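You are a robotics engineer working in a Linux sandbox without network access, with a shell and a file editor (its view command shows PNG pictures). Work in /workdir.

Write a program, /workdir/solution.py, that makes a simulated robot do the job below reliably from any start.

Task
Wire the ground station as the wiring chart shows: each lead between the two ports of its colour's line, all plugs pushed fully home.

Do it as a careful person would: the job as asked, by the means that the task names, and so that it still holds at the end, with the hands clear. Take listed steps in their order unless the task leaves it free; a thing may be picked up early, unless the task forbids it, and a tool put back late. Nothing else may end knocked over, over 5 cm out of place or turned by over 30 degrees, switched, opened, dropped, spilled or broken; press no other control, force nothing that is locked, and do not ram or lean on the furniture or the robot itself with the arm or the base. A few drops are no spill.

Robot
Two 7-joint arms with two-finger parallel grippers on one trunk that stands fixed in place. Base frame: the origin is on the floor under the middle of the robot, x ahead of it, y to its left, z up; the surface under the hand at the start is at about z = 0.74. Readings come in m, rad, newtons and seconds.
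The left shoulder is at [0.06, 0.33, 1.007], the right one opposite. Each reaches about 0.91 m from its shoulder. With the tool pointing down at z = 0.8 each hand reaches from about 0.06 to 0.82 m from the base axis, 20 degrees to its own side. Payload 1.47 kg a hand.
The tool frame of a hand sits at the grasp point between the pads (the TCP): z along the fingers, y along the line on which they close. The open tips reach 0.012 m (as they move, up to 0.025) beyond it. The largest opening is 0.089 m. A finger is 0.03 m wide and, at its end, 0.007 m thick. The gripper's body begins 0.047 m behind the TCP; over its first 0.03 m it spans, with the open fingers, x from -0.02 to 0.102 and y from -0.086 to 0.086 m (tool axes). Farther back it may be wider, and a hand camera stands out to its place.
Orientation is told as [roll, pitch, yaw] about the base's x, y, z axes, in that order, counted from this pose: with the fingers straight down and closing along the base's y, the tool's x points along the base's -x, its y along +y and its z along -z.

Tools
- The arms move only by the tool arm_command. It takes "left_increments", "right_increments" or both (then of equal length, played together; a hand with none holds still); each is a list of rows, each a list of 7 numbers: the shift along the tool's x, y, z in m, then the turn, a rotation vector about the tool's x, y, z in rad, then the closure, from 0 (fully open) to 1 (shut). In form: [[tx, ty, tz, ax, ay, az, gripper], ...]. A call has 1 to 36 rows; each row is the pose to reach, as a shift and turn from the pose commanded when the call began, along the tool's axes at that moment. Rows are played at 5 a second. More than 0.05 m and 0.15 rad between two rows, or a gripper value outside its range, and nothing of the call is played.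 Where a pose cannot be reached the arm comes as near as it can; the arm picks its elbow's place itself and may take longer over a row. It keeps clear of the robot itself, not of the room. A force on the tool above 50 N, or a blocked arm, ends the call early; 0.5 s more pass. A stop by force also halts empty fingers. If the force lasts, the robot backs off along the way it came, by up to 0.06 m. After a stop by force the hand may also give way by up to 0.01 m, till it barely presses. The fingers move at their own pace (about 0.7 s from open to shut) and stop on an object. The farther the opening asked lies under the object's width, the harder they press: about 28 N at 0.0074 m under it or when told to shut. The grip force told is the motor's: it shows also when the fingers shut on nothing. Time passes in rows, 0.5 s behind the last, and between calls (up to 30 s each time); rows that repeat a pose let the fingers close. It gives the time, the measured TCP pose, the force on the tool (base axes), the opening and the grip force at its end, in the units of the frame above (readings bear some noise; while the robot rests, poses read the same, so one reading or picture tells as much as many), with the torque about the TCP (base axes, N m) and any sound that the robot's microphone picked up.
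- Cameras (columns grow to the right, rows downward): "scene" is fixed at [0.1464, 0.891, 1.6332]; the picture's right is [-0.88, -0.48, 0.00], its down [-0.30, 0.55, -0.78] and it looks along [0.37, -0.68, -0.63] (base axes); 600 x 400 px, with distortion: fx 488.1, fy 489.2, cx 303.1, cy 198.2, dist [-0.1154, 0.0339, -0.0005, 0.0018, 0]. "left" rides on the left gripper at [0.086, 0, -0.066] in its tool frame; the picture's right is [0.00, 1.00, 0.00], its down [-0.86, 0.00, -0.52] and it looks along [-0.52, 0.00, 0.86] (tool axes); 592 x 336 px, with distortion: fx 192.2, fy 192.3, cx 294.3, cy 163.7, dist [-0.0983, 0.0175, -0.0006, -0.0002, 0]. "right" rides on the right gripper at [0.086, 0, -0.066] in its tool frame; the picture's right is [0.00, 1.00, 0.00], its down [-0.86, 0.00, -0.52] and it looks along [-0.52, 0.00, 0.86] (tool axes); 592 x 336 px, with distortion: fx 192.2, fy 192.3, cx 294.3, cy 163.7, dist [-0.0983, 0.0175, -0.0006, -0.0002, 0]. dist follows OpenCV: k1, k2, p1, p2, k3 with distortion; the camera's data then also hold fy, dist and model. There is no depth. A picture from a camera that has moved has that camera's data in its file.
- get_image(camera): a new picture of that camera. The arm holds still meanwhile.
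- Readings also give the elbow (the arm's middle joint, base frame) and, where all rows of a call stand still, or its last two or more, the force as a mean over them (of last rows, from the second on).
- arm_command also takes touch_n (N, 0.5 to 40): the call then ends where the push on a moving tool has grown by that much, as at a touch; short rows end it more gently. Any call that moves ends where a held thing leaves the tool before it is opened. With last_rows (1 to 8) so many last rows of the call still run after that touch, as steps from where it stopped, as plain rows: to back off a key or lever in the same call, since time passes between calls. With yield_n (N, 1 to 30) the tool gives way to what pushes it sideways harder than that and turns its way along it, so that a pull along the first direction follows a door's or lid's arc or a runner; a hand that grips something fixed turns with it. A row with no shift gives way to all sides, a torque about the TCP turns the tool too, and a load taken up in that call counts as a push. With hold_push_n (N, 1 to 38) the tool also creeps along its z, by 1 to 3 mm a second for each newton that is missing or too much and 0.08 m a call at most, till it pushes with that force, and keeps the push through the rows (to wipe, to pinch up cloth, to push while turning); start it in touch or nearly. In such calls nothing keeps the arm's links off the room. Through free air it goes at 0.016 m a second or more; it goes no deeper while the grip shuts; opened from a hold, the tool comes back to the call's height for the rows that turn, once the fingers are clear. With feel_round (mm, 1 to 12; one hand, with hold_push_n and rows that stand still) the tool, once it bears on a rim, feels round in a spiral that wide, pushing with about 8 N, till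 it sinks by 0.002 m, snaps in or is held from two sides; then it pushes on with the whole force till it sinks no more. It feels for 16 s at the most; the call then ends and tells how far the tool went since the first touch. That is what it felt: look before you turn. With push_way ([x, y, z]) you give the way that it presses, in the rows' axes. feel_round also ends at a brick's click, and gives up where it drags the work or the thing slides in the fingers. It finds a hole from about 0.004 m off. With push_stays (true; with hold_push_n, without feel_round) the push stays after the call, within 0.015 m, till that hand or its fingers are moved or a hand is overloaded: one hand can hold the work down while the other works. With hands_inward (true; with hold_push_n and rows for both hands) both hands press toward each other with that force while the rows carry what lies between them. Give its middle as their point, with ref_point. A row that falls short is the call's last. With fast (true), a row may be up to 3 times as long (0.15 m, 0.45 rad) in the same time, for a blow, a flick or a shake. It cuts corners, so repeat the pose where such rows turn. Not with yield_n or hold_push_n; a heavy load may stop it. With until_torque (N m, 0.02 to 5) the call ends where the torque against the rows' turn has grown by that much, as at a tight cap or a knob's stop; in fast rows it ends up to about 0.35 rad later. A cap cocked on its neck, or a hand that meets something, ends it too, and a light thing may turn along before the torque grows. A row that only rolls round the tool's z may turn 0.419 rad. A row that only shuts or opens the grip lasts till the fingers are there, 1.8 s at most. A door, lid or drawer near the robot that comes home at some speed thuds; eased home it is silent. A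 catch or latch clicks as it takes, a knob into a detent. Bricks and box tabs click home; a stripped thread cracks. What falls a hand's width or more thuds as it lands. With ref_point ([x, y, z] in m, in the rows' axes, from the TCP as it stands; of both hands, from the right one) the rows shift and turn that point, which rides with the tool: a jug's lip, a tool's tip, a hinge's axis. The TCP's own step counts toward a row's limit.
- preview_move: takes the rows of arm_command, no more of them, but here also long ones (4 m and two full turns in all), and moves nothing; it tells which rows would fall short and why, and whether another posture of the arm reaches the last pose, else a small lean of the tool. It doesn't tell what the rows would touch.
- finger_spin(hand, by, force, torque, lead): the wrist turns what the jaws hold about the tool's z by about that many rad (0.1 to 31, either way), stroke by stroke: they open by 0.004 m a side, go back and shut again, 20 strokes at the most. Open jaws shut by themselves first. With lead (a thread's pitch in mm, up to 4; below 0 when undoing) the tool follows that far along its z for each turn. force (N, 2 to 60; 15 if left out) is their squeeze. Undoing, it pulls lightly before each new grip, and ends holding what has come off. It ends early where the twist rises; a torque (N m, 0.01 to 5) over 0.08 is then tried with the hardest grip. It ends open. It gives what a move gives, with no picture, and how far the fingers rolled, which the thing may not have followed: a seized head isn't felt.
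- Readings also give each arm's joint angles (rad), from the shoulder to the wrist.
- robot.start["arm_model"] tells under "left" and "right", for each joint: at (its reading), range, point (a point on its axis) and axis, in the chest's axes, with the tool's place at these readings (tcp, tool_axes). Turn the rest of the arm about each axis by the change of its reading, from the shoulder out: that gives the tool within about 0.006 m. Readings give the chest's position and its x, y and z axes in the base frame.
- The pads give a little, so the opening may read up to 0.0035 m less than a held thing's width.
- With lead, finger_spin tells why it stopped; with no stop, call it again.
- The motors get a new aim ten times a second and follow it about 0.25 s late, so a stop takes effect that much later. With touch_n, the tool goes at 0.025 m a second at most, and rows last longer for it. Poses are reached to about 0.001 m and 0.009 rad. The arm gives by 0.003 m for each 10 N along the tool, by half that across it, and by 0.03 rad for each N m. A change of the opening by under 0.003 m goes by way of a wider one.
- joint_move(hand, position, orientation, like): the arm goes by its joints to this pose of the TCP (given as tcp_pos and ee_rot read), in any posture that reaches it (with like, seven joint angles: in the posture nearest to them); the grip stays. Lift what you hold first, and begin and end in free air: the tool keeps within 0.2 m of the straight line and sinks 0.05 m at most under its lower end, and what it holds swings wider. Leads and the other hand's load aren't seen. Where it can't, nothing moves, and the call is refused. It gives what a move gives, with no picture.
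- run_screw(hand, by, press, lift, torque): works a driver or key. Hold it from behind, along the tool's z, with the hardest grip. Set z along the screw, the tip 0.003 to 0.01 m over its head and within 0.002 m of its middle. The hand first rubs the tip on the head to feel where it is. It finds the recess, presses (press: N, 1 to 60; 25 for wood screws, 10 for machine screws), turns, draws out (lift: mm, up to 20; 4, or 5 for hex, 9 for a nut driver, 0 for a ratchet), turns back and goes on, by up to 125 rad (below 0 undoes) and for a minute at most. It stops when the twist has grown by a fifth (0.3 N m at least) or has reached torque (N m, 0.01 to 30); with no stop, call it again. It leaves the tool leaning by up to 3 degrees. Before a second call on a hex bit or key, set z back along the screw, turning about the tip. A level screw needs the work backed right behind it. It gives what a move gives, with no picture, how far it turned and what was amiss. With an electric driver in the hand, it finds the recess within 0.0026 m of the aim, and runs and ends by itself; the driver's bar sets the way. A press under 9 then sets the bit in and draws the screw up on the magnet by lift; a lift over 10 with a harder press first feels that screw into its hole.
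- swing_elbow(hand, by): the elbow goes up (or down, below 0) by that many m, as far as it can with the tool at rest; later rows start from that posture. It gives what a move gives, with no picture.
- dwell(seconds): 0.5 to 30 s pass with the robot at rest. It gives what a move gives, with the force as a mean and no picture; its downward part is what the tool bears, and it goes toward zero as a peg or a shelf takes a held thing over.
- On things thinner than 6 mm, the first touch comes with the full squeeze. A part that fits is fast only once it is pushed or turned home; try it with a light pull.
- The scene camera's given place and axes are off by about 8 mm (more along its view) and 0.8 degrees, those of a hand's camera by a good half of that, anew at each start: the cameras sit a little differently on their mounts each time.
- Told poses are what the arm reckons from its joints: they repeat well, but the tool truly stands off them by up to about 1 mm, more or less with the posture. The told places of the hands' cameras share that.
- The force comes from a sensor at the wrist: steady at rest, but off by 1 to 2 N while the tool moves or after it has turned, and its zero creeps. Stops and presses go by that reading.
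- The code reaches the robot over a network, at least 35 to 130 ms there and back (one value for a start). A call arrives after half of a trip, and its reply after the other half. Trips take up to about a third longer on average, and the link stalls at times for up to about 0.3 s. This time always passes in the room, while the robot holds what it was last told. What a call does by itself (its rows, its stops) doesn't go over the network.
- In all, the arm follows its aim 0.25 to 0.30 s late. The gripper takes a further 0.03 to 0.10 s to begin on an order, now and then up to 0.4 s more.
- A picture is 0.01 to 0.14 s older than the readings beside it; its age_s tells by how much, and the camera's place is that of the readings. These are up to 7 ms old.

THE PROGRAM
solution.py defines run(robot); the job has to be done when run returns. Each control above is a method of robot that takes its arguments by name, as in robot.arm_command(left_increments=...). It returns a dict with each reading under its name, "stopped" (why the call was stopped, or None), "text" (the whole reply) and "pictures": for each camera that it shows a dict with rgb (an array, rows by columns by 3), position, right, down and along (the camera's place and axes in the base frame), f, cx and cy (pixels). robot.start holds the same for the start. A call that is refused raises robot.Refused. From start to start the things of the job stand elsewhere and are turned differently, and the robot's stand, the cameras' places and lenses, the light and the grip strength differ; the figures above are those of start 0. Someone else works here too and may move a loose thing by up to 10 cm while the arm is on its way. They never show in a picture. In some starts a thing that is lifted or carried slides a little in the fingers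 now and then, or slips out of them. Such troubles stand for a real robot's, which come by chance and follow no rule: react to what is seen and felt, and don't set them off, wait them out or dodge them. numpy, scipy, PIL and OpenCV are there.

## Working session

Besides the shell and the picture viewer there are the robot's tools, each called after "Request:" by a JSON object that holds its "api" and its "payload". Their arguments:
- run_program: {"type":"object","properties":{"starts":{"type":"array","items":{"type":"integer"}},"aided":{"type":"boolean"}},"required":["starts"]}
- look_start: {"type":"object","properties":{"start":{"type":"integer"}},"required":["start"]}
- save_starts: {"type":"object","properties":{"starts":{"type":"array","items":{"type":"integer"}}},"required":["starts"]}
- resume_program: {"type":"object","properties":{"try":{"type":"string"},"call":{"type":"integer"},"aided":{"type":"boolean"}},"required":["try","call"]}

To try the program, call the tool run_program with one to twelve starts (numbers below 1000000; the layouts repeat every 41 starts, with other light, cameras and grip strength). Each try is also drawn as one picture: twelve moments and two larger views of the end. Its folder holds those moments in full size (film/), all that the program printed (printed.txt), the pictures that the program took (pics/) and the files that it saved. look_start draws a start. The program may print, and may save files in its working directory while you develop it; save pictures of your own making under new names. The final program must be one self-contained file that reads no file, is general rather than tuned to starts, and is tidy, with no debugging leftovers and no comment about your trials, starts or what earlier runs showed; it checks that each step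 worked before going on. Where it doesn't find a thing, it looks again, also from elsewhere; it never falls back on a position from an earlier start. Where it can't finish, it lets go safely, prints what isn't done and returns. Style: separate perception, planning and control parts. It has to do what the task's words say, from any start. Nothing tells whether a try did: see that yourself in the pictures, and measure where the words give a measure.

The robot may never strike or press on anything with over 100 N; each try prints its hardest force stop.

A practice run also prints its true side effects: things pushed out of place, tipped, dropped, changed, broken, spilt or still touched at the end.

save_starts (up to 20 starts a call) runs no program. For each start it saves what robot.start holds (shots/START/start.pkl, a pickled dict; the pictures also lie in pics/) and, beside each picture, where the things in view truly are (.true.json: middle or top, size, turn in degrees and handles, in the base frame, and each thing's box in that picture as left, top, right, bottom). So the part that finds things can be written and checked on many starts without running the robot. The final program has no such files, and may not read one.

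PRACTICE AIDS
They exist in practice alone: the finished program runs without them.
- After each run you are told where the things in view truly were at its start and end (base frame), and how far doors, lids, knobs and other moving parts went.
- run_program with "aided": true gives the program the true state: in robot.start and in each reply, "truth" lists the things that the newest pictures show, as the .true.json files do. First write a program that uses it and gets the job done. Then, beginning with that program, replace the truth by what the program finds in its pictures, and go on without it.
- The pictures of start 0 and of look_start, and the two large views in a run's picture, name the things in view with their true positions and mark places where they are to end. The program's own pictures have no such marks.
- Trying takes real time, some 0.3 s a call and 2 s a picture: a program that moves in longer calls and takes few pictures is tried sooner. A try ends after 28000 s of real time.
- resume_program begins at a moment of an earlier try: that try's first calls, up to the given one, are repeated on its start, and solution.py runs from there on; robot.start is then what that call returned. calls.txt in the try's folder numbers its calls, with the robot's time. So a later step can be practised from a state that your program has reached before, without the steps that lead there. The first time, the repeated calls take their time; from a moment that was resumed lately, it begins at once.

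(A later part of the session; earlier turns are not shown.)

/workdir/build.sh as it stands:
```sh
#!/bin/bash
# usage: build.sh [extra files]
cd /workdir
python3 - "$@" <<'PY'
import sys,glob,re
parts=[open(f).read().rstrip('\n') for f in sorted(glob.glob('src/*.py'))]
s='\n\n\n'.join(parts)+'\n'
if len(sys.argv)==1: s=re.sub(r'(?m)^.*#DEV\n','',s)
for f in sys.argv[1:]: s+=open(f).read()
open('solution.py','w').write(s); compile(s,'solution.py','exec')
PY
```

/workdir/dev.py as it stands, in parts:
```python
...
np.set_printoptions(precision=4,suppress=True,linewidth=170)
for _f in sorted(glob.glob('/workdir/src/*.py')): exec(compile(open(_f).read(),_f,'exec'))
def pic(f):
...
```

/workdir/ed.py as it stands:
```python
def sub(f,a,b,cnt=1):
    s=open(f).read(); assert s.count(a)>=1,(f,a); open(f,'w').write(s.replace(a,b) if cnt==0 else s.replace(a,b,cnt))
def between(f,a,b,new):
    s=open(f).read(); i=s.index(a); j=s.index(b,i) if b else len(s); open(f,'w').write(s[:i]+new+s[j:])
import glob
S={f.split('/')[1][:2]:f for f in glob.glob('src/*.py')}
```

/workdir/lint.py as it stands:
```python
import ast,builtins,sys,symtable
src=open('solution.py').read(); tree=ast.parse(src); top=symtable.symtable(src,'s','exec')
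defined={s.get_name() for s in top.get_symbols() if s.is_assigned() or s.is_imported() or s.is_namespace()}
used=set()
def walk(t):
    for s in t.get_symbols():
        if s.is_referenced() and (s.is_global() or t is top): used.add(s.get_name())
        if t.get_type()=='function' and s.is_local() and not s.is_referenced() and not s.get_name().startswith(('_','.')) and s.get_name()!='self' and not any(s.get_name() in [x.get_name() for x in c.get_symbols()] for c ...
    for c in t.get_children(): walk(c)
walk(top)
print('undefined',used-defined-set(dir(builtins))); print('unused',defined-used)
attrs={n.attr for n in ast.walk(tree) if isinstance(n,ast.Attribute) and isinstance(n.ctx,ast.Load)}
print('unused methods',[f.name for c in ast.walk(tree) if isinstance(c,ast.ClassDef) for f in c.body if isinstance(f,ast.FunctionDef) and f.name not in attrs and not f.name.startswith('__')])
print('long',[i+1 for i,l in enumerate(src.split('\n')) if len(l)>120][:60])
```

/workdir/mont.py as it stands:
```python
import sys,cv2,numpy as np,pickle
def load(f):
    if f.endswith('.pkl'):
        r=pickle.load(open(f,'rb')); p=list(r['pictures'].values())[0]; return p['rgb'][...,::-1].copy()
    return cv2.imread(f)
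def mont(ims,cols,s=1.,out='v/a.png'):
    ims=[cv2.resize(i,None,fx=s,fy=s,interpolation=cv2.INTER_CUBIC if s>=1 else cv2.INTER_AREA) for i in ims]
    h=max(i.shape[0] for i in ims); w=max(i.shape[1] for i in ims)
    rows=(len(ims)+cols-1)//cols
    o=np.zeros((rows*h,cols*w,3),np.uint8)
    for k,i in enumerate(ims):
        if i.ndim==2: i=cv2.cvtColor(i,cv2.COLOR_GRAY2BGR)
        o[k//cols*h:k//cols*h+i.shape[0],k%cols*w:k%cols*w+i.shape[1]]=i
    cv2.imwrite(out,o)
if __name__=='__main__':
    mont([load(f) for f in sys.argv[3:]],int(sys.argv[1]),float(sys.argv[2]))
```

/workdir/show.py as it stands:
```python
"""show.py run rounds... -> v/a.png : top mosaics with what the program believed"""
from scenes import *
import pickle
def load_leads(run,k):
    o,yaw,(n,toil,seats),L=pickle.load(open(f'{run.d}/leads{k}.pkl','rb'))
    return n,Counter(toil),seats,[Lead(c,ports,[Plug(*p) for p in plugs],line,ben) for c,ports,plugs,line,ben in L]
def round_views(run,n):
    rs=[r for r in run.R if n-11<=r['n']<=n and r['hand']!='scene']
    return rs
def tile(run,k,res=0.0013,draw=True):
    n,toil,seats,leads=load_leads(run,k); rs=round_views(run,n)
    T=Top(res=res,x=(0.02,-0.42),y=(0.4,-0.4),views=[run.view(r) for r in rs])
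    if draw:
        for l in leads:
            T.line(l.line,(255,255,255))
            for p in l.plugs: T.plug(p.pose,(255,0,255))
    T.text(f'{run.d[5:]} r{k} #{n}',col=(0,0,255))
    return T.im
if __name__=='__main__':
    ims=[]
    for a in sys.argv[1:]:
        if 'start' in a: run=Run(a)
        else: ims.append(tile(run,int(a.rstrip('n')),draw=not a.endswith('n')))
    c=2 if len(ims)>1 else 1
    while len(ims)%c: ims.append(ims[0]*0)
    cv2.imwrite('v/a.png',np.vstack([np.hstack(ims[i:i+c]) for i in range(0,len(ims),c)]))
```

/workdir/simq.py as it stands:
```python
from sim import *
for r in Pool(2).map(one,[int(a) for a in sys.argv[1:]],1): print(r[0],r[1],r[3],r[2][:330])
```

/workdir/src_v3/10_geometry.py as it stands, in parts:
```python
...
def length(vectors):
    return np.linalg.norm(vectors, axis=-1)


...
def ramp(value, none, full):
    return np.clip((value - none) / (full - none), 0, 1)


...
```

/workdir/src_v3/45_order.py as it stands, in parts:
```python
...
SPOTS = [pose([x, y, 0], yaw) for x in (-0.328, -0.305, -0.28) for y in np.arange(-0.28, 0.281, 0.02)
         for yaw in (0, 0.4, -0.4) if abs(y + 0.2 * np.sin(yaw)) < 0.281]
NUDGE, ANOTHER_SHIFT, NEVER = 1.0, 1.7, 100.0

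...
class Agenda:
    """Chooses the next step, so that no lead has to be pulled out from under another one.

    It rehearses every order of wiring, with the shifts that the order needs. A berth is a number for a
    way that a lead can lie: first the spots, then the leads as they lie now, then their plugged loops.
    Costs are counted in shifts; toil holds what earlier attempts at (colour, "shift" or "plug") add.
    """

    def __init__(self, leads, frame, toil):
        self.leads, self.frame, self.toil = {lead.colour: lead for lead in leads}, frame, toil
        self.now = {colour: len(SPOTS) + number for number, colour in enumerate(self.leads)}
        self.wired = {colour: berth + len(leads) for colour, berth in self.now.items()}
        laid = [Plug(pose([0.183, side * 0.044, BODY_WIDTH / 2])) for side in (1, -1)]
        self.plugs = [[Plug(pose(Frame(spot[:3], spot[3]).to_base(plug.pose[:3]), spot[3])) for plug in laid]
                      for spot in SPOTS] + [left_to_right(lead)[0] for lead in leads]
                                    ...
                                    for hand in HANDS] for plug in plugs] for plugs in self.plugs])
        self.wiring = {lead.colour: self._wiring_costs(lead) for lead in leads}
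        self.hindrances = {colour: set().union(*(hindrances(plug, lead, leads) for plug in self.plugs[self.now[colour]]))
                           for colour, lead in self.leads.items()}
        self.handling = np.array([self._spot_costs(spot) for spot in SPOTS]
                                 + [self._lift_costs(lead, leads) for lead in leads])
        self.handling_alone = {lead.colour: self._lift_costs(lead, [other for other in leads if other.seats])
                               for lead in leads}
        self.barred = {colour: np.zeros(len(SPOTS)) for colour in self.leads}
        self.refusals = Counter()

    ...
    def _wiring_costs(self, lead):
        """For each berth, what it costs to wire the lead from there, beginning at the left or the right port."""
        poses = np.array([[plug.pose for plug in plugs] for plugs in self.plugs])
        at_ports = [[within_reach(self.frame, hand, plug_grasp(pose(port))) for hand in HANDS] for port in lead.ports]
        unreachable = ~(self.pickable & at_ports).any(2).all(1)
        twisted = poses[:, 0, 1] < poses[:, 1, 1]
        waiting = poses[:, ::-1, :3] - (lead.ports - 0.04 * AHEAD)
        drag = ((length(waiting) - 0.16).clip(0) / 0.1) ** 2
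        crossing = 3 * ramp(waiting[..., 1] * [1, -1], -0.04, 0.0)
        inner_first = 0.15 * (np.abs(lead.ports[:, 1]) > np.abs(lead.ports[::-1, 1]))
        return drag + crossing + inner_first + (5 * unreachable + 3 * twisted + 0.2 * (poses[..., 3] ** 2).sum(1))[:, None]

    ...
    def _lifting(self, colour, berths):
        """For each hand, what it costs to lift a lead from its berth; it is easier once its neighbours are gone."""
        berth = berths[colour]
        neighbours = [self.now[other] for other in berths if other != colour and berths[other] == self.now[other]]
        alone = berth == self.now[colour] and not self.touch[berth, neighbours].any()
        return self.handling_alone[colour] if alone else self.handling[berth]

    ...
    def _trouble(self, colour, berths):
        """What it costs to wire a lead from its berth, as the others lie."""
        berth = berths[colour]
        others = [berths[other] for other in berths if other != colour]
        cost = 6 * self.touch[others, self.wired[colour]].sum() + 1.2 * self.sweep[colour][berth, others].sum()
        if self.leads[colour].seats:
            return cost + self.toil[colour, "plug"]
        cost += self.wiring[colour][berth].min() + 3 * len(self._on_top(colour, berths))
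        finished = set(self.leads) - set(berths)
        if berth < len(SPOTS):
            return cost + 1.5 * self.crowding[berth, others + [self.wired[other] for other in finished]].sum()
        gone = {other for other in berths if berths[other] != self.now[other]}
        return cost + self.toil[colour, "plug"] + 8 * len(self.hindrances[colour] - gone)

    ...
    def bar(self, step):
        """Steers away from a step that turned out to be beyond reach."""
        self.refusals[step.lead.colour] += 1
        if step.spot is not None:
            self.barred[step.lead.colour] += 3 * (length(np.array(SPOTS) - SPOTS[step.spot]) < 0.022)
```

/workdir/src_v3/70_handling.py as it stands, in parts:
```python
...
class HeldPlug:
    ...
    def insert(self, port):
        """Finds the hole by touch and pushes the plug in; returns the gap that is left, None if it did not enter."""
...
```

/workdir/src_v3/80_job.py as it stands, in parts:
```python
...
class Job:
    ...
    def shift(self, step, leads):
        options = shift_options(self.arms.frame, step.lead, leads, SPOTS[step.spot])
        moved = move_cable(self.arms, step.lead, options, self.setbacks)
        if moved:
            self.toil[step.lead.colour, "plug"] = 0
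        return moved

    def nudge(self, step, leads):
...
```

```bash
cd /workdir && cat > /tmp/e1.py <<'EOF'
import sys; sys.path.insert(0,'/workdir')
from ed import *
sub(S['45'],'''        neighbours = [self.now[other] for other in berths if other != colour and berths[other] == self.now[other]]
        alone = berth == self.now[colour] and not self.touch[berth, neighbours].any()
''','''        others = [berths[other] for other in berths if other != colour]
        alone = berth == self.now[colour] and not self.touch[berth, others].any()
''')
sub(S['45'],'''    Costs are counted in shifts; toil holds what earlier attempts at (colour, "shift" or "plug") add.
''','''    Costs are counted in shifts; toil holds what earlier attempts at (colour, "shift", "plug" or a spot) add.
''')
sub(S['45'],'''        self.barred = {colour: np.zeros(len(SPOTS)) for colour in self.leads}
''','''        self.barred = {colour: NEAR_SPOTS @ [float(toil[colour, spot]) for spot in range(len(SPOTS))]
                       for colour in self.leads}
''')
sub(S['45'],'''3 * (length(np.array(SPOTS) - SPOTS[step.spot]) < 0.022)''','''3 * NEAR_SPOTS[step.spot]''')
sub(S['45'],'''NUDGE, ANOTHER_SHIFT''','''NEAR_SPOTS = length(np.array(SPOTS)[:, None] - SPOTS) < 0.022
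NUDGE, ANOTHER_SHIFT''')
sub(S['80'],'''        if moved:
            self.toil[step.lead.colour, "plug"] = 0
''','''        if moved:
            self.toil[step.lead.colour, step.spot] += 0.5
            self.toil[step.lead.colour, "plug"] = 0
''')
sub(S['45'],'crossing = 3 * ramp(waiting[..., 1] * [1, -1], -0.04, 0.0)','crossing = 5 * ramp(waiting[..., 1] * [1, -1], -0.05, 0.0)')
EOF
python3 /tmp/e1.py && cat dev.py | head -30 && nproc && time python3 simq.py 112 301 305 328 155 216 217 221 261 312 314 336
```

```text
import numpy as np, cv2, pickle, glob, json, os, itertools, time
from dataclasses import dataclass
from scipy.spatial.transform import Rotation
from scipy.optimize import least_squares
from scipy import ndimage
from mont import mont
np.set_printoptions(precision=4,suppress=True,linewidth=170)
for _f in sorted(glob.glob('/workdir/src/*.py')): exec(compile(open(_f).read(),_f,'exec'))
def pic(f):
    if f.endswith('.pkl'): return list(pickle.load(open(f,'rb'))['pictures'].values())[0]
    d=json.load(open(f[:-4]+'.json')); d['rgb']=cv2.imread(f)[...,::-1].copy(); return d
def bgr(a): return np.ascontiguousarray(np.clip(a,0,255).astype(np.uint8)[...,::-1])
2
112 21 [ 0.535 -0.09 ] ! red>(-0.28,0.18,0.0) bla>(-0.28,-0.28,0.0) yel>(-0.30,0.04,-0.4) red1 red0 yel1 yel0 blu>(-0.30,0.12,0.0) bla>(-0.30,-0.18,0.0) bla1 bla0 blu>(-0.33,0.12,0.0) gre~ gre>(-0.28,-0.16,-0.4) gre0 ! gre1 blu>(-0.33,0.18,0.4) blu0 blu1
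301 23 [0.535 0.01 ] yel>(-0.28,0.20,-0.4) red>(-0.33,-0.02,-0.4) bla>(-0.30,-0.26,0.0) yel>(-0.28,0.06,0.0) gre>(-0.30,0.20,0.4) yel1 yel0 red>(-0.30,0.10,0.0) red>(-0.33,-0.10,0.4) red0 ! red1 bla>(-0.33,-0.10,0.4) blu>(-0.30,0.10,0.0) gre>(-0.30,-0.20,0.0) gre0 gre1 bla0 bla1 blu>(-0.33,0.18,0.4) blu0 bluFREE blu1
305 21 [0.535 0.06 ] yel>(-0.33,0.18,-0.4) gre~ gre>(-0.30,-0.12,0.0) blu>(-0.28,0.26,0.0) gre1 ! greFREE greFREE gre0 bla>(-0.28,-0.22,0.0) yel>(-0.33,-0.18,0.0) red0 red1 blu0 blu1 yel>(-0.33,0.04,-0.4) yel1 yelFREE yel0 bla1 bla0
328 33 [0.535 0.11 ] bla>(-0.30,-0.26,0.0) red0 red1 gre>(-0.30,0.28,0.0) bla>(-0.30,-0.02,0.0) blu>(-0.30,0.12,0.0) blu>(-0.28,0.12,0.0) blu>(-0.30,0.06,0.4) blu>(-0.33,0.18,-0.4) blu>(-0.33,0.10,0.0) blu~ blu>(-0.28,0.18,-0.4) blu>(-0.28,0.06,0.4) blu>(-0.33,0.06,0.4) blu>(-0.30,0.12,0.0) blu>(-0.28,0.12,0.0) blu>(-0.30,0.06,0.4) blu>(-0.33,0.18,-
155 18 [0.535 0.01 ] blu>(-0.28,0.26,0.0) bla>(-0.30,-0.28,0.0) gre>(-0.33,-0.20,-0.4) red0 red1 blu0 blu1 ! yel>(-0.30,-0.06,0.0) yel1 yel0 gre>(-0.33,-0.14,0.0) gre0 gre1 bla~ bla>(-0.28,-0.22,0.0) bla1 bla0
216 17 [0.635 0.11 ] blu>(-0.33,0.20,-0.4) gre>(-0.30,-0.20,0.0) gre0 gre1 blu>(-0.30,0.26,0.0) yel>(-0.30,-0.14,0.0) red0 bla>(-0.30,-0.28,0.0)UNDER red1 blu0 blu1 yel>(-0.33,0.04,-0.4) yel1 yel0 bla>(-0.28,-0.22,0.0) bla1 bla0
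217 19 [0.635 0.11 ] yel>(-0.30,-0.10,0.4) gre>(-0.30,-0.24,0.4) gre0 gre1 yel>(-0.30,0.24,0.0) bla>(-0.30,-0.20,0.4) red0 red1 ! yel>(-0.33,0.00,0.0) yel1 yel0 blu>(-0.30,0.00,0.0) bla>(-0.28,-0.22,0.0) blu>(-0.33,0.18,0.4) bla1 bla0 blu0 blu1
221 21 [0.585 0.01 ] gre>(-0.30,-0.14,0.0) ! blu>(-0.30,0.24,-0.4) bla>(-0.30,-0.28,0.0) blu1 blu0 gre>(-0.30,0.28,0.0) yel>(-0.30,-0.22,0.4) red0 ! red1 yel>(-0.30,-0.06,0.0) yel1 yel0 bla>(-0.30,-0.24,0.0) bla1 bla0 gre>(-0.33,-0.14,0.0) gre>(-0.28,-0.16,-0.4) gre0 gre1
261 22 [0.585 0.01 ] gre>(-0.30,0.28,0.0) bla>(-0.33,-0.28,0.0) ! red>(-0.30,0.10,0.0) red1 red0 yel>(-0.30,-0.02,0.0) ! blu>(-0.30,0.14,0.0) gre>(-0.28,-0.16,0.0) gre0 gre1 yel>(-0.33,0.04,-0.4) blu1 blu0 ! yel1 ! yel0 bla>(-0.28,-0.22,0.0) bla1 bla0
312 23 [0.535 0.01 ] bla>(-0.30,-0.28,0.0) blu>(-0.30,0.10,0.0) gre~ gre>(-0.28,-0.16,0.0) blu1 blu0 gre>(-0.30,0.26,0.0) gre~ gre>(-0.30,0.10,0.0) gre>(-0.30,0.20,0.4) yel~ red0 red1 yel>(-0.30,-0.06,0.0) yel1 yel0 gre>(-0.33,-0.14,0.0) gre0 gre1 bla~ bla>(-0.28,-0.22,0.0) bla1 bla0
314 19 [0.585 0.11 ] bla>(-0.33,-0.28,0.0) red0 red1 yel>(-0.33,-0.04,0.0) blu>(-0.30,0.12,0.0) gre>(-0.28,-0.16,0.0) blu>(-0.30,0.26,0.0) ! blu>(-0.33,0.26,0.0) blu0 blu1 yel1 yel0 gre0 gre1 bla>(-0.28,-0.22,0.0) ! bla1 bla0
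336 17 [0.585 0.11 ] bla>(-0.33,-0.28,0.0) red0 red1 gre>(-0.33,0.06,-0.4) blu>(-0.30,0.26,0.0) yel>(-0.28,0.14,0.0) gre>(-0.30,-0.14,0.0) gre0 gre1 yel>(-0.30,-0.02,0.0) yel1 yel0 bla>(-0.28,-0.22,0.0) bla1 bla0 blu0 blu1
real	1m23.781s
user	2m39.561s
sys	0m2.476s
```

```bash
cd /workdir && python3 sim.py d 328 3500
```

```text
AGENDA 11.69 black:(-0.305,-0.26,0.0) red:seat0 green:(-0.305,0.28,0.0) yellow:(-0.305,-0.06,0.0) yellow:seat1 black:(-0.328,-0.12,0.4) blue:(-0.305,0.14,0.0) green:(-0.305,-0.20,0.0) green:seat0 black:seat0 blue:(-0.280,0.26,0.0) blue:seat0
AGENDA 9.14 red:seat0 green:(-0.305,0.28,0.0) yellow:(-0.305,-0.06,0.0) yellow:seat1 black:(-0.328,-0.12,0.4) blue:(-0.305,0.14,0.0) green:(-0.305,-0.20,0.0) green:seat0 black:seat0 blue:(-0.280,0.26,0.0) blue:seat0
AGENDA 8.88 red:seat1 green:(-0.305,0.28,0.0) yellow:(-0.305,-0.06,0.0) yellow:seat1 black:(-0.328,-0.12,0.4) blue:(-0.305,0.14,0.0) green:(-0.305,-0.20,0.0) green:seat0 black:seat0 blue:(-0.280,0.26,0.0) blue:seat0
AGENDA 8.88 green:(-0.305,0.28,0.0) yellow:(-0.305,-0.06,0.0) yellow:seat1 black:(-0.328,-0.12,0.4) blue:(-0.305,0.14,0.0) green:(-0.305,-0.20,0.0) green:seat0 black:seat0 blue:(-0.280,0.26,0.0) blue:seat0
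AGENDA 8.84 black:(-0.305,-0.02,0.0) blue:(-0.305,0.12,0.0) green:(-0.305,-0.26,0.0) yellow:(-0.305,0.28,0.0) green:seat0 black:seat0 yellow:(-0.328,0.04,-0.4) blue:(-0.280,0.26,0.0) blue:seat0 yellow:seat1
AGENDA 6.63 blue:(-0.305,0.12,0.0) green:(-0.305,-0.26,0.0) blue:(-0.280,0.26,0.0) blue:seat0 yellow:(-0.280,0.16,0.0) green:seat0 black:seat0 yellow:seat0
AGENDA 5.58 green:(-0.305,-0.26,0.0) blue:(-0.280,0.26,0.0) blue:seat0 yellow:(-0.280,0.16,0.0) green:seat0 black:seat0 yellow:seat0
AGENDA 5.71 green:(-0.280,-0.26,0.0) blue:(-0.280,0.26,0.0) blue:seat0 yellow:(-0.280,0.16,0.0) green:seat0 black:seat0 yellow:seat0
AGENDA 5.98 green:(-0.328,-0.26,0.0) blue:(-0.280,0.26,0.0) blue:seat0 yellow:(-0.280,0.16,0.0) green:seat0 black:seat0 yellow:seat0
AGENDA 8.41 blue:(-0.280,0.12,0.0) green:(-0.328,-0.20,-0.4) blue:(-0.280,0.26,0.0) blue:seat0 yellow:(-0.280,0.16,0.0) green:seat0 black:seat0 yellow:seat0
AGENDA 5.98 green:(-0.305,-0.26,0.0) blue:(-0.280,0.26,0.0) blue:seat0 yellow:(-0.280,0.16,0.0) green:seat0 black:seat0 yellow:seat0
AGENDA 6.11 green:(-0.280,-0.26,0.0) blue:(-0.280,0.26,0.0) blue:seat0 yellow:(-0.280,0.16,0.0) green:seat0 black:seat0 yellow:seat0
AGENDA 6.38 green:(-0.328,-0.26,0.0) blue:(-0.280,0.26,0.0) blue:seat0 yellow:(-0.280,0.16,0.0) green:seat0 black:seat0 yellow:seat0
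AGENDA 8.87 blue:(-0.305,0.06,0.4) green:(-0.328,-0.20,-0.4) blue:(-0.280,0.26,0.0) blue:seat0 yellow:(-0.280,0.16,0.0) green:seat0 black:seat0 yellow:seat0
AGENDA 6.38 green:(-0.305,-0.26,0.0) blue:(-0.280,0.26,0.0) blue:seat0 yellow:(-0.280,0.16,0.0) green:seat0 black:seat0 yellow:seat0
AGENDA 6.51 green:(-0.280,-0.26,0.0) blue:(-0.280,0.26,0.0) blue:seat0 yellow:(-0.280,0.16,0.0) green:seat0 black:seat0 yellow:seat0
AGENDA 6.78 green:(-0.328,-0.26,0.0) blue:(-0.280,0.26,0.0) blue:seat0 yellow:(-0.280,0.16,0.0) green:seat0 black:seat0 yellow:seat0
AGENDA 9.62 blue:(-0.328,0.18,-0.4) green:(-0.328,-0.20,-0.4) blue:seat1 yellow:(-0.280,0.16,0.0) green:seat0 black:seat0 yellow:seat0
AGENDA 8.69 green:(-0.305,-0.26,0.0) blue:(-0.328,0.10,0.0) blue:(-0.280,0.26,0.0) blue:seat0 yellow:(-0.280,0.16,0.0) green:seat0 black:seat0 yellow:seat0
AGENDA 8.82 green:(-0.280,-0.26,0.0) blue:(-0.328,0.10,0.0) blue:(-0.280,0.26,0.0) blue:seat0 yellow:(-0.280,0.16,0.0) green:seat0 black:seat0 yellow:seat0
AGENDA 9.09 green:(-0.328,-0.26,0.0) blue:(-0.328,0.10,0.0) blue:(-0.280,0.26,0.0) blue:seat0 yellow:(-0.280,0.16,0.0) green:seat0 black:seat0 yellow:seat0
AGENDA 10.07 blue:(-0.328,0.10,0.0) green:(-0.328,-0.20,-0.4) blue:(-0.280,0.26,0.0) blue:seat0 yellow:(-0.280,0.16,0.0) green:seat0 black:seat
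(328, 15, 'bla>(-0.30,-0.26,0.0) red0 red1 gre>(-0.30,0.28,0.0) bla>(-0.30,-0.02,0.0) blu>(-0.30,0.12,0.0) blu>(-0.28,0.12,0.0) blu>(-0.30,0.06,0.4) blu>(-0.33,0.18,-0.4) blu>(-0.33,0.10,0.0) blu~ blu>(-0.28,0.18,-0.4) blu>(-0.28,0.06,0.4) blu>(-0.33,0.06,0.4) blu>(-0.30,0.12,0.0) blu>(-0.28,0.12,0.0)', array([0.535, 0.11 ]))
```

View /workdir/v/a.png

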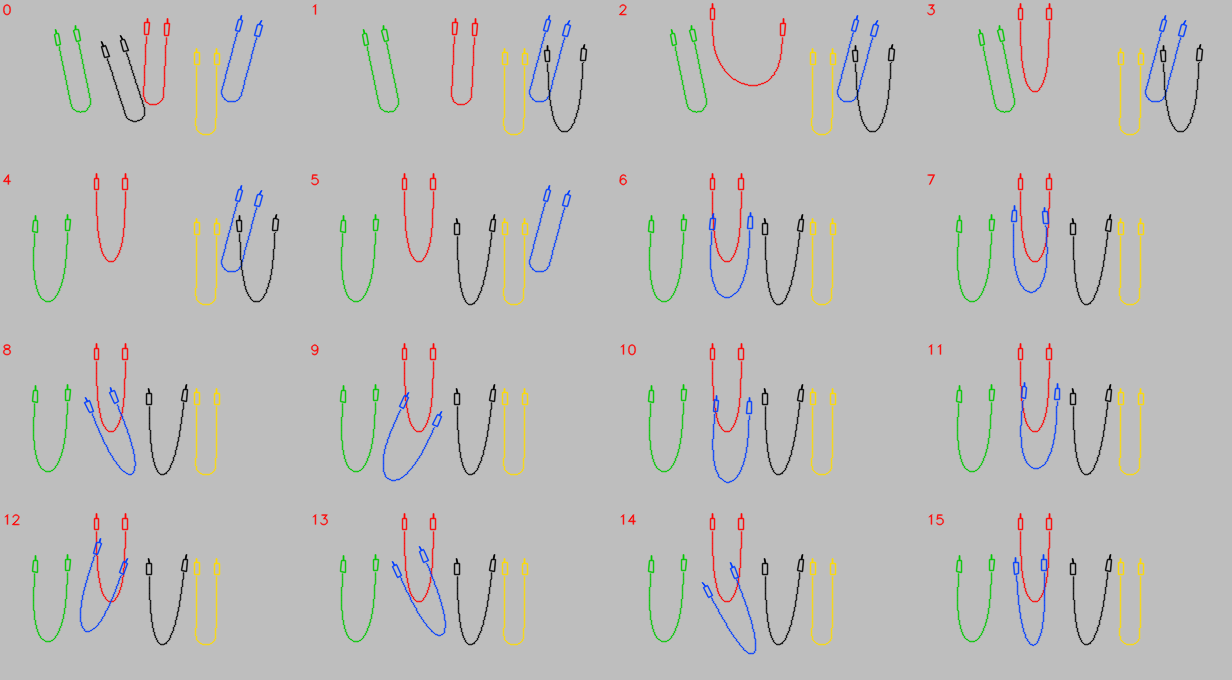

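```bash
cd /workdir && cat > /tmp/e2.py <<'EOF'
import sys; sys.path.insert(0,'/workdir')
from ed import *
between(S['45'],'    def bar(self, step):',None,'''    def bar(self, step):
        """Steers away from a step that turned out to be beyond reach, and from the hand that was to take it."""
        colour = step.lead.colour
        self.refusals[colour] += 1
        if step.spot is not None:
            self.barred[colour] += 3 * NEAR_SPOTS[step.spot]
            for lifting in self.handling[self.now[colour]], self.handling_alone[colour]:
                lifting[(self.handling[step.spot] + lifting).argmin()] += 1.5
''')
EOF
python3 /tmp/e2.py && time python3 simq.py 328 312 && (nohup python3 sim.py 200 400 > /tmp/sim400.txt 2>&1 &)
```

```text
328 31 [0.535 0.11 ] bla>(-0.30,-0.26,0.0) red0 red1 gre>(-0.30,0.28,0.0) bla>(-0.30,-0.02,0.0) blu>(-0.30,0.12,0.0) blu>(-0.28,0.12,0.0) blu>(-0.30,0.06,0.4) blu>(-0.33,0.18,-0.4) blu>(-0.33,0.10,0.0) blu~ blu>(-0.28,0.18,-0.4) blu>(-0.28,0.06,0.4) blu>(-0.33,0.06,0.4) blu>(-0.30,0.12,0.0) yel>(-0.30,0.06,0.4) bla0 bla1 gre~ gre>(-0.28,-0.14,0.0) g
312 23 [0.535 0.01 ] bla>(-0.30,-0.28,0.0) blu>(-0.30,0.10,0.0) gre~ gre>(-0.28,-0.16,0.0) blu1 blu0 gre>(-0.30,0.26,0.0) red0UNDER red1 yel~ yel>(-0.30,-0.06,0.0) yel1 ! yel0 ! gre~ ! gre>(-0.33,-0.14,0.0) gre0 greFREE gre1 bla1 bla0
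real	0m19.279s
user	0m33.121s
sys	0m0.639s
```

```bash
cd /workdir && ls runs | tail -14; for s in 42 45 56; do echo == $s; grep -n -B6 -A6 "shut to" runs/018_start$s/log.txt | cut -c1-220; done; cat v1.py | head -50
```

```text
017_start55
017_start84
018_start125
018_start41
018_start42
018_start45
018_start46
018_start47
018_start50
018_start51
018_start52
018_start56
018_start94
018_start96
== 42
118-CONFIRM green 0.7209302325581395 1.0000001230547504
119-  #80 arm t=104.2 real=174 l [0.1839,0.1806,0.7779] [0.0,-0.004,1.639] F[-0.1,0.1,0.0] w0.0232 e1.25    
120-  #81 arm t=109.3 real=178 l [0.1844,0.1804,0.7617] [0.002,-0.005,1.639] F[0.0,-0.2,-0.1] w0.0232 e0.90 {'touch_n': 3}   left hand out of reach, approached as far as the arm can: row 15 (row 15: the arm would meet th
121-  #82 arm t=110.1 real=179 l [0.1844,0.1804,0.7617] [0.002,-0.005,1.639] F[0.1,0.0,-0.1] w0.0232 e0.90    
122-  #83 arm t=111.4 real=180 l [0.1844,0.1804,0.7617] [0.002,-0.005,1.639] F[0.1,0.0,-0.1] w0.0 e0.90    
123-  #84 arm t=112.6 real=182 l [0.1844,0.1804,0.7617] [0.002,-0.005,1.639] F[0.0,-0.1,-0.2] w0.0227 e0.90    
124:Setback: the fingers shut to 0.0 mm.
125-  #85 arm t=114.4 real=183 l [0.1836,0.1809,0.9897] [0.0,0.0,1.639] F[0.2,0.0,-0.2] w0.0227 e1.06    
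126-  #86 joi t=118.3 real=186 l [0.3995,0.2203,1.0] [-0.002,0.002,0.003] F[0.0,-0.5,-0.3] w0.0227 e1.27 {'hand': 'left', 'position': [0.4, 0.22, 1.0], 'orientation': [0, 0, 0], 'like': [1.3, -0.6, -0.8, 2.3, -0.4, 1.3, 
127-  #87 joi t=120.5 real=188 r [0.3995,-0.221,1.0004] [-0.002,-0.003,0.003] F[-0.1,-0.4,0.1] w0.0227 e1.27 {'hand': 'right', 'position': [0.4, -0.22, 1.0], 'orientation': [0, 0, 0], 'like': [1.3, -0.6, -0.8, 2.3, -0.4,
128-  #88 arm t=123.2 real=190 l [0.4763,0.3027,0.9204] [0.002,-0.1,-0.011] F[0.1,-0.6,-0.3] w0.0227 e1.28 r [0.4742,-0.0564,0.9199] [0.005,-0.096,-0.009] F[0.2,0.0,-0.3] w0.0227 e1.29    
129-  #89 image left [0.3838 0.3033 0.9776]
130-  #90 image right [ 0.3819 -0.0552  0.9782]
== 45
259-  #173 image left [0.3886 0.143  0.927 ]
260-CONFIRM green 1.0 0.8997089561374709
261-  #174 arm t=235.3 real=376 l [0.3558,0.2225,0.8081] [-0.004,0.002,1.964] F[-0.3,0.5,-3.5] w0.012 e1.30    
262-  #175 arm t=238.9 real=384 l [0.3561,0.2231,0.7871] [-0.004,0.002,1.964] F[-0.1,0.1,0.2] w0.012 e1.30 {'touch_n': 3}   
263-  #176 arm t=240.1 real=387 l [0.3561,0.2231,0.7873] [-0.004,0.002,1.964] F[-0.1,0.2,0.0] w0.0 e1.30    
264-  #177 arm t=241.6 real=390 l [0.3561,0.223,0.7874] [-0.004,0.003,1.964] F[-0.2,0.1,-0.1] w0.0229 e1.30    
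265:Setback: the fingers shut to 0.0 mm.
266-  #178 arm t=243.4 real=392 l [0.3558,0.2232,0.9899] [-0.005,0.003,1.964] F[0.0,0.0,-0.6] w0.0229 e1.27    
267-  #179 joi t=246.3 real=395 l [0.4,0.2204,0.9993] [0.002,-0.004,-0.002] F[0.9,-0.2,3.7] w0.0229 e1.27 {'hand': 'left', 'position': [0.4, 0.22, 1.0], 'orientation': [0, 0, 0], 'like': [1.3, -0.6, -0.8, 2.3, -0.4, 1.3,
268-  #180 joi t=248.5 real=396 r [0.3998,-0.2209,0.9999] [0.002,0.004,-0.004] F[0.4,-0.5,0.4] w0.0229 e1.27 {'hand': 'right', 'position': [0.4, -0.22, 1.0], 'orientation': [0, 0, 0], 'like': [1.3, -0.6, -0.8, 2.3, -0.4,
269-  #181 arm t=250.6 real=398 l [0.4736,0.3155,0.9201] [-0.003,-0.096,0.002] F[0.8,-0.6,3.5] w0.0229 e1.28 r [0.4743,-0.0435,0.9197] [-0.002,-0.105,0.003] F[0.3,-0.2,0.6] w0.0229 e1.29    
270-  #182 image left [0.3812 0.3163 0.9774]
271-  #183 image right [ 0.3818 -0.0444  0.9773]
== 56
453-CONFIRM blue 1.0 1.000000070642542
454-  #312 arm t=418.6 real=662 r [0.1868,-0.1674,0.7845] [-0.003,-0.002,-2.389] F[0.8,1.2,1.9] w0.0227 e1.28    
455-  #313 arm t=422.2 real=666 r [0.1865,-0.1673,0.7674] [-0.003,0.0,-2.389] F[0.3,0.0,-0.2] w0.0227 e1.29 {'touch_n': 3}   right hand out of reach, approached as far as the arm can: row 15 (row 15: the arm would meet t
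456-  #314 arm t=423.0 real=667 r [0.1865,-0.1673,0.7683] [-0.003,0.0,-2.389] F[-0.3,-0.1,-0.3] w0.0227 e1.29    
457-  #315 arm t=424.2 real=668 r [0.1866,-0.1673,0.7683] [-0.003,0.0,-2.389] F[-0.1,-0.3,-0.1] w0.0 e1.29    
458-  #316 arm t=425.4 real=669 r [0.1866,-0.1673,0.7683] [-0.003,0.0,-2.389] F[-0.4,-0.2,-0.4] w0.0227 e1.29    
459:Setback: the fingers shut to 0.0 mm.
460-  #317 arm t=427.2 real=670 r [0.1866,-0.1682,0.99] [-0.005,0.003,-2.388] F[0.3,0.1,0.0] w0.0227 e1.20    
461-  #318 joi t=430.6 real=673 r [0.4,-0.2204,0.9999] [-0.004,-0.002,-0.003] F[-0.1,-0.7,-2.2] w0.0227 e1.27 {'hand': 'right', 'position': [0.4, -0.22, 1.0], 'orientation': [0, 0, 0], 'like': [1.3, -0.6, -0.8, 2.3, -0.4
462-  #319 joi t=432.8 real=675 l [0.4003,0.2211,0.9998] [-0.004,0.0,0.0] F[-0.5,1.2,0.1] w0.023 e1.27 {'hand': 'left', 'position': [0.4, 0.22, 1.0], 'orientation': [0, 0, 0], 'like': [1.3, -0.6, -0.8, 2.3, -0.4, 1.3, -2
463-  #320 arm t=435.4 real=677 l [0.4254,0.2503,0.9208] [0.003,-0.099,0.0] F[-0.9,0.9,-0.2] w0.023 e1.27 r [0.4247,-0.108,0.9211] [0.004,-0.1,0.004] F[0.0,-0.7,-1.6] w0.0227 e1.30    
464-  #321 image left [0.3328 0.2497 0.9778]
465-  #322 image right [ 0.3321 -0.1081  0.9788]
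from show import *
# usage: v1.py run item... ; item = rK (round mosaic), rKn, or call number (picture), optional crop n:x0,y0,x1,y1
ims=[]
for a in sys.argv[1:]:
    if 'start' in a and '/' not in a: run=Run(a); continue
    a,*crop=a.split(':')
    if a[0]=='r' and '/' not in a: im=tile(run,int(a[1:].rstrip('n')),draw=not a.endswith('n'))
    elif a[0]=='f': im=cv2.imread(sorted(glob.glob(run.d+'/film/*.png')+glob.glob(run.d+'/film/*.jpg'))[int(a[1:])])
    else: im=cv2.imread(run.N[int(a)]['file'])
    if crop: x0,y0,x1,y1=map(int,crop[0].split(',')); im=im[y0:y1,x0:x1]
    k=min(616/im.shape[1],345/im.shape[0]); im=cv2.resize(im,None,fx=k,fy=k,interpolation=cv2.INTER_CUBIC); t=np.zeros((346,617,3),np.uint8); t[:im.shape[0],:im.shape[1]]=im
    if a[0]!='r': cv2.putText(t,a,(2,14),0,0.45,(0,0,255),1,cv2.LINE_AA)
    ims.append(t)
while len(ims)%2: ims.append(ims[0]*0)
cv2.imwrite('v/a.png',np.vstack([np.hstack(ims[i:i+2]) for i in range(0,len(ims),2)]))
```

```bash
cd /workdir && grep -n "#81 " runs/018_start42/log.txt | cut -c150-600; sed -n 112,118p runs/018_start42/log.txt | cut -c1-200; grep -n "SHIFT green" runs/018_start42/log.txt; grep -n "#313 " runs/018_start56/log.txt | cut -c150-600;  grep -n "SHIFT blue" runs/018_start56/log.txt; grep -n "green" runs/018_start45/log.txt | grep -v cand | grep -v AGENDA| cut -c1-200 | head -20; python3 v1.py 018_start45 173 r3 r4 r5 018_start42 r1 79 018_start56 311 r8; python3 sim.py d 328 3000 | sed -n 6,14p; python3 v1.py 018_start45 173 r3 r4 r5 018_start42 r1 79 018_start56 311 r8
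```

```text
approached as far as the arm can: row 15 (row 15: the arm would meet the robot's body; short by 0.004 m and 0.0 rad)
  #75 arm t=97.7 real=167 l [0.4741,0.1388,0.991] [0.0,-0.105,-0.007] F[0.1,-0.4,-0.3] w0.0232 e1.30    
  #76 joi t=99.0 real=168 l [0.4004,0.22,0.9998] [-0.003,-0.002,0.002] F[0.0,-0.4,-0.3] w0.0232 e1.27 {'hand': 'left', 'position': [0.4, 0.22, 1.0], 'orientation': [0, 0, 0], 'like': [1.3, -0.6, -0.8,
  #77 preview left_ every row is in reach
SHIFT green left [-0.3997  0.115   0.0205  1.6466  0.      0.    ] [-0.328   0.16    0.0295  1.9708  0.      0.    ] 0.023
  #78 arm t=102.8 real=171 l [0.1844,0.1808,0.8314] [-0.002,-0.002,1.639] F[-0.1,0.0,0.0] w0.0232 e1.23    
  #79 image left [0.1902 0.0944 0.8968]
CONFIRM green 0.7209302325581395 1.0000001230547504
115:SHIFT green left [-0.3997  0.115   0.0205  1.6466  0.      0.    ] [-0.328   0.16    0.0295  1.9708  0.      0.    ] 0.023
158:SHIFT green left [-0.3974  0.1258  0.0222  1.1496  0.      0.    ] [-0.328   0.16    0.0295  1.9708  0.      0.    ] 0.023
543:SHIFT green left [-0.3217  0.1458  0.0255  2.3761  0.      0.    ] [-0.305  -0.2     0.0295  1.5708  0.      0.    ] 0.023
 approached as far as the arm can: row 15 (row 15: the arm would meet the robot's body; short by 0.004 m and 0.0 rad)
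450:SHIFT blue right [-0.348  -0.1788  0.0255 -2.3878  0.      0.    ] [-0.305   0.1     0.0295 -1.5708  0.      0.    ] 0.023
543:SHIFT blue left [-0.3483 -0.1775  0.0255  0.7584  0.      0.    ] [-0.328   0.18    0.0295  1.9708  0.      0.    ] 0.023
32:chart Counter({('blue', 'yellow', 'red', 'red', 'blue', 'black', 'yellow', 'green', 'green', 'black'): 63})
57:ROUND 0 37 red[]2/0.39 yellow[]2/0.39 green[]2/0.38<bla blue[]2/0.39 black[]2/0.38<gre
106:ROUND 1 72 red[]2/0.38 yellow[]2/0.39 green[]2/0.44 blue[]2/0.39 black[]2/0.38<gre
130:ROUND 1 84 red[]2/0.38 yellow[]2/0.39 green[]2/0.43 blue[]2/0.39 black[]2/0.39<gre
190:ROUND 2 124 red[0]1/0.39 yellow[]2/0.39 green[]2/0.40 blue[]2/0.39 black[]2/0.38<gre
249:ROUND 3 165 red[0, 1]0/0.39 yellow[]2/0.38 green[]2/0.42 blue[]2/0.38 black[]2/0.38<gre
257:SHIFT green left [-0.2289  0.1622  0.0514  1.9646  0.      0.    ] [-0.328  -0.1     0.0295 -1.1708  0.      0.    ] 0.012
260:CONFIRM green 1.0 0.8997089561374709
289:ROUND 4 192 red[0, 1]0/0.39 yellow[]2/0.39 green[]2/0.40 blue[]2/0.39 black[]1/0.42<gre
309:ROUND 4 204 red[0, 1]0/0.39 yellow[]2/0.39 green[]2/0.41 blue[]2/0.38 black[]1/0.42<gre
355:ROUND 5 239 red[0, 1]0/0.39 yellow[]2/0.39 green[]2/0.40 blue[]2/0.38 black[]1/0.43<gre
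376:ROUND 5 251 red[0, 1]0/0.39 yellow[]2/0.39 green[]2/0.40 blue[]2/0.38 black[]1/0.43<gre
425:ROUND 6 286 red[0, 1]0/0.39<blu yellow[]2/0.39 green[]2/0.40 blue[]2/0.39 black[]1/0.42<gre
448:ROUND 6 298 red[0, 1]0/0.39<blu yellow[]2/0.39 green[]2/0.40 blue[]2/0.39 black[]1/0.44<gre
458:FREE green left [-0.146   0.1774  0.0286  0.1683  0.      0.    ] [-0.216   0.1774  0.0295  0.1683  0.      0.    ] 0.012
461:CONFIRM green 0.7702702702702703 0.9739756444741412
487:ROUND 7 325 red[0, 1]0/0.39<blu yellow[]2/0.39 green[]2/0.40 blue[]2/0.39 black[]1/0.43<gre
508:ROUND 7 337 red[0, 1]0/0.39<blu yellow[]2/0.38 green[]2/0.40 blue[]2/0.39 black[]2/0.38<gre
515:SHIFT green left [-0.2212  0.1634  0.0454  0.1756  0.      0.    ] [-0.305  -0.2     0.0295  1.5708  0.      0.    ] 0.012
518:CONFIRM green 0.5535714285714286 0.994686003654234
AGENDA 6.63 blue:(-0.305,0.12,0.0) green:(-0.305,-0.26,0.0) blue:(-0.280,0.26,0.0) blue:seat0 yellow:(-0.280,0.16,0.0) green:seat0 black:seat0 yellow:seat0
AGENDA 5.58 green:(-0.305,-0.26,0.0) blue:(-0.280,0.26,0.0) blue:seat0 yellow:(-0.280,0.16,0.0) green:seat0 black:seat0 yellow:seat0
AGENDA 8.66 blue:(-0.280,0.12,0.0) green:(-0.280,-0.26,0.0) blue:(-0.280,0.26,0.0) blue:seat0 yellow:(-0.280,0.16,0.0) green:seat0 black:seat0 yellow:seat0
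AGENDA 5.78 green:(-0.305,-0.26,0.0) blue:(-0.280,0.26,0.0) blue:seat0 yellow:(-0.280,0.16,0.0) green:seat0 black:seat0 yellow:seat0
AGENDA 8.52 green:(-0.280,-0.26,0.0) yellow:(-0.305,0.28,0.0) green:seat0 black:seat0 yellow:(-0.328,0.04,-0.4) blue:(-0.280,0.26,0.0) blue:seat0 yellow:seat1
AGENDA 10.69 blue:(-0.305,0.06,0.4) green:(-0.328,-0.26,0.0) blue:(-0.280,0.26,0.0) blue:seat0 yellow:(-0.280,0.16,0.0) green:seat0 black:seat0 yellow:seat0
AGENDA 6.08 green:(-0.305,-0.26,0.0) blue:(-0.280,0.26,0.0) blue:seat0 yellow:(-0.280,0.16,0.0) green:seat0 black:seat0 yellow:seat0
AGENDA 8.9 green:(-0.280,-0.26,0.0) yellow:(-0.305,0.28,0.0) green:seat0 black:seat0 yellow:(-0.328,-0.04,0.0) blue:(-0.280,0.26,0.0) blue:seat0 yellow:seat1
AGENDA 11.34 blue:(-0.328,0.18,-0.4) green:(-0.328,-0.26,0.0) blue:seat1 yellow:(-0.280,0.16,0.0) green:seat0 black:seat0 yellow:seat0
```

View /workdir/v/a.png

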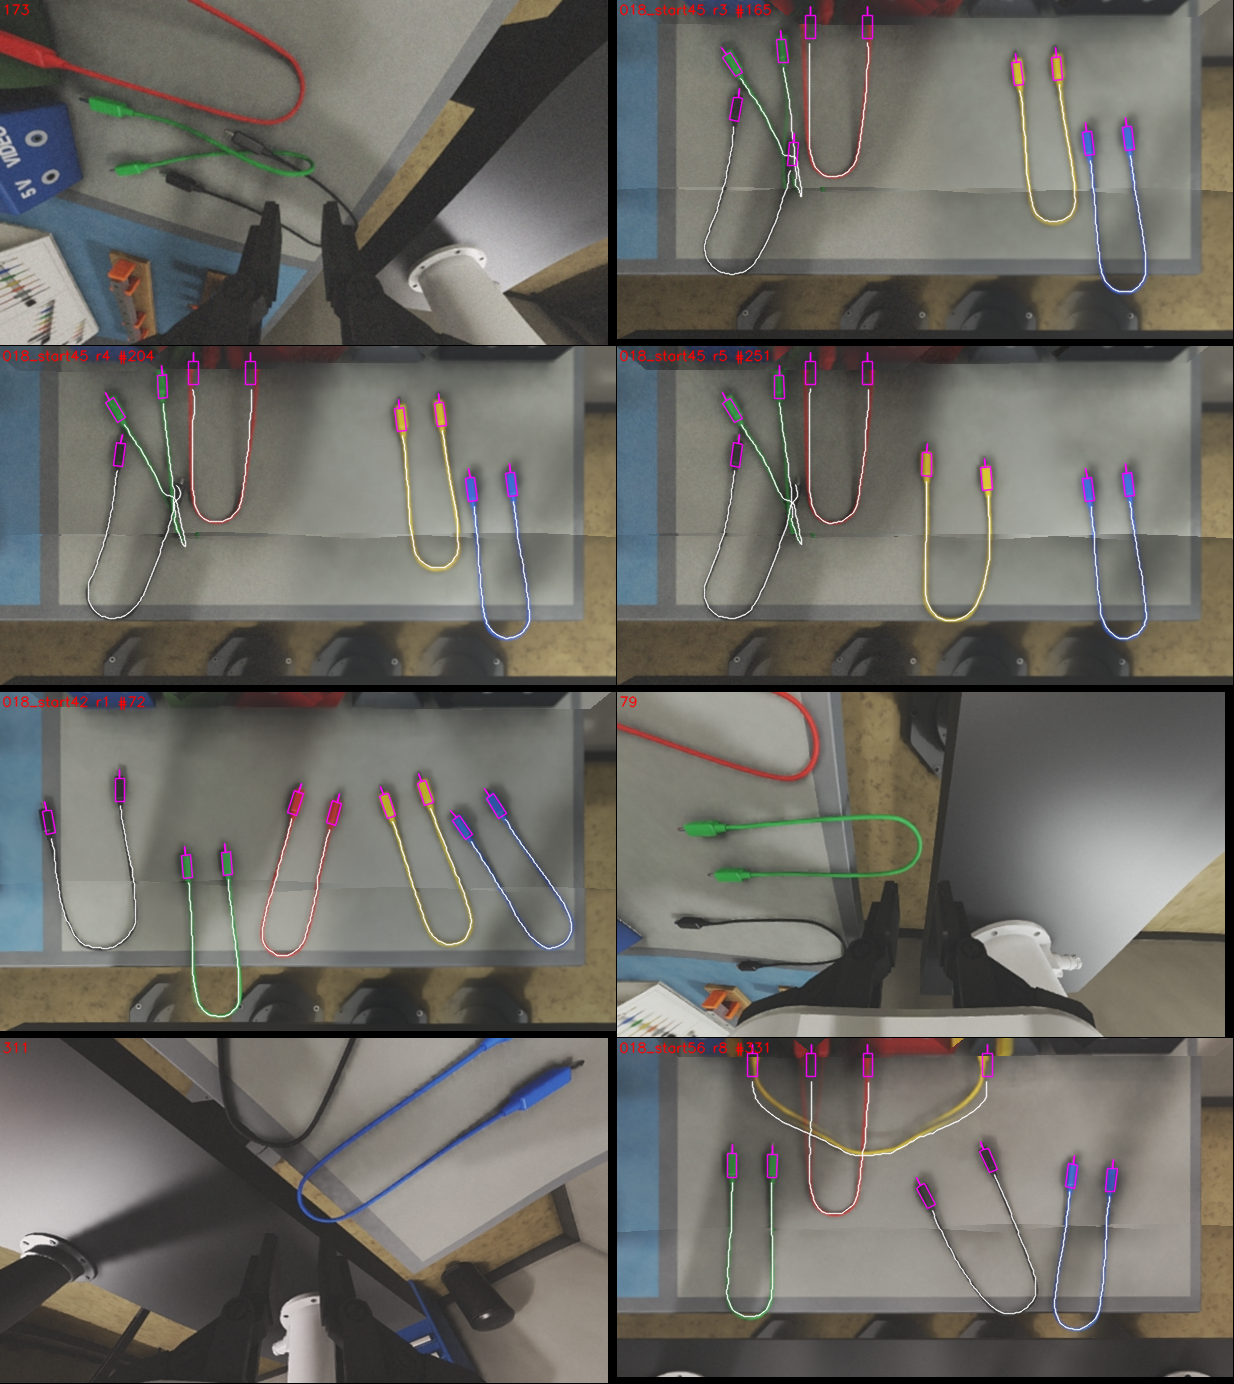

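```bash
cd /workdir && ./build.sh && python3 lint.py; awk 'length>120{print FILENAME":"FNR": "$0}' src/*.py | grep -v '#DEV'; python3 -m pyflakes solution.py 2>&1 | head; cat /tmp/sim400.txt
```

```text
unused local resampled count
unused local resampled run
unused local ring_row least
unused local _strengths z
unused local outline_strengths colour
unused local outline_strengths on_outline
unused local fit_plug ends
unused local seated_plug colour
unused local seated_plug tail
unused local balls_of_others lead
unused local hoist_path side
unused local hoist_path forward
unused local hoist_path height
unused local laying_path end
unused local laying_path forward
unused local free_place partner
unused local plug_options end
unused local loop_outline share
unused local __call__ cells
unused local __init__ spot
unused local __init__ loop
unused local _spot_costs path
unused local _lift_costs grasps
unused local _wiring_costs port
unused local _on_top later
unused local next_step cost
unused local play stride
unused local play first
unused local look_with_both left_pose
unused local look_with_both middle
unused local overview offset
undefined set()
unused {'run'}
unused methods []
long [1025, 1039, 1053, 1075, 1453, 1596, 1675]
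src/45_order.py:79:         loops = [now if len(lead.seats) == 2 else loop_outline(*(Plug(pose(port - 0.015 * AHEAD)) for port in lead.ports))
src/45_order.py:93:         self.hindrances = {colour: set().union(*(hindrances(plug, lead, leads) for plug in self.plugs[self.now[colour]]))
src/45_order.py:107:                 + NEVER * (not all(within_reach(self.frame, hand, tool) for tool in path[:2] + path[-1:])) for hand in HANDS]
src/45_order.py:129:         return drag + crossing + inner_first + (5 * unreachable + 3 * twisted + 0.2 * (poses[..., 3] ** 2).sum(1))[:, None]
src/70_handling.py:37:     arms.play({hand: [shifted(arms.aim[hand], 0.05 * UP - 0.02 * np.sin(arms.aim[hand][4]) * heading(arms.aim[hand][3]))]},
src/80_job.py:37:         return [f"the {colour} lead's {side} plug is not " + ("pressed home" if seat in self.seats[colour] else "plugged in")
src/80_job.py:117:         ends = [(colour, seat) for colour in COLOURS for seat in self.seats[colour] if (colour, seat) not in self.pressed]
python3.13: No module named pyflakes
```

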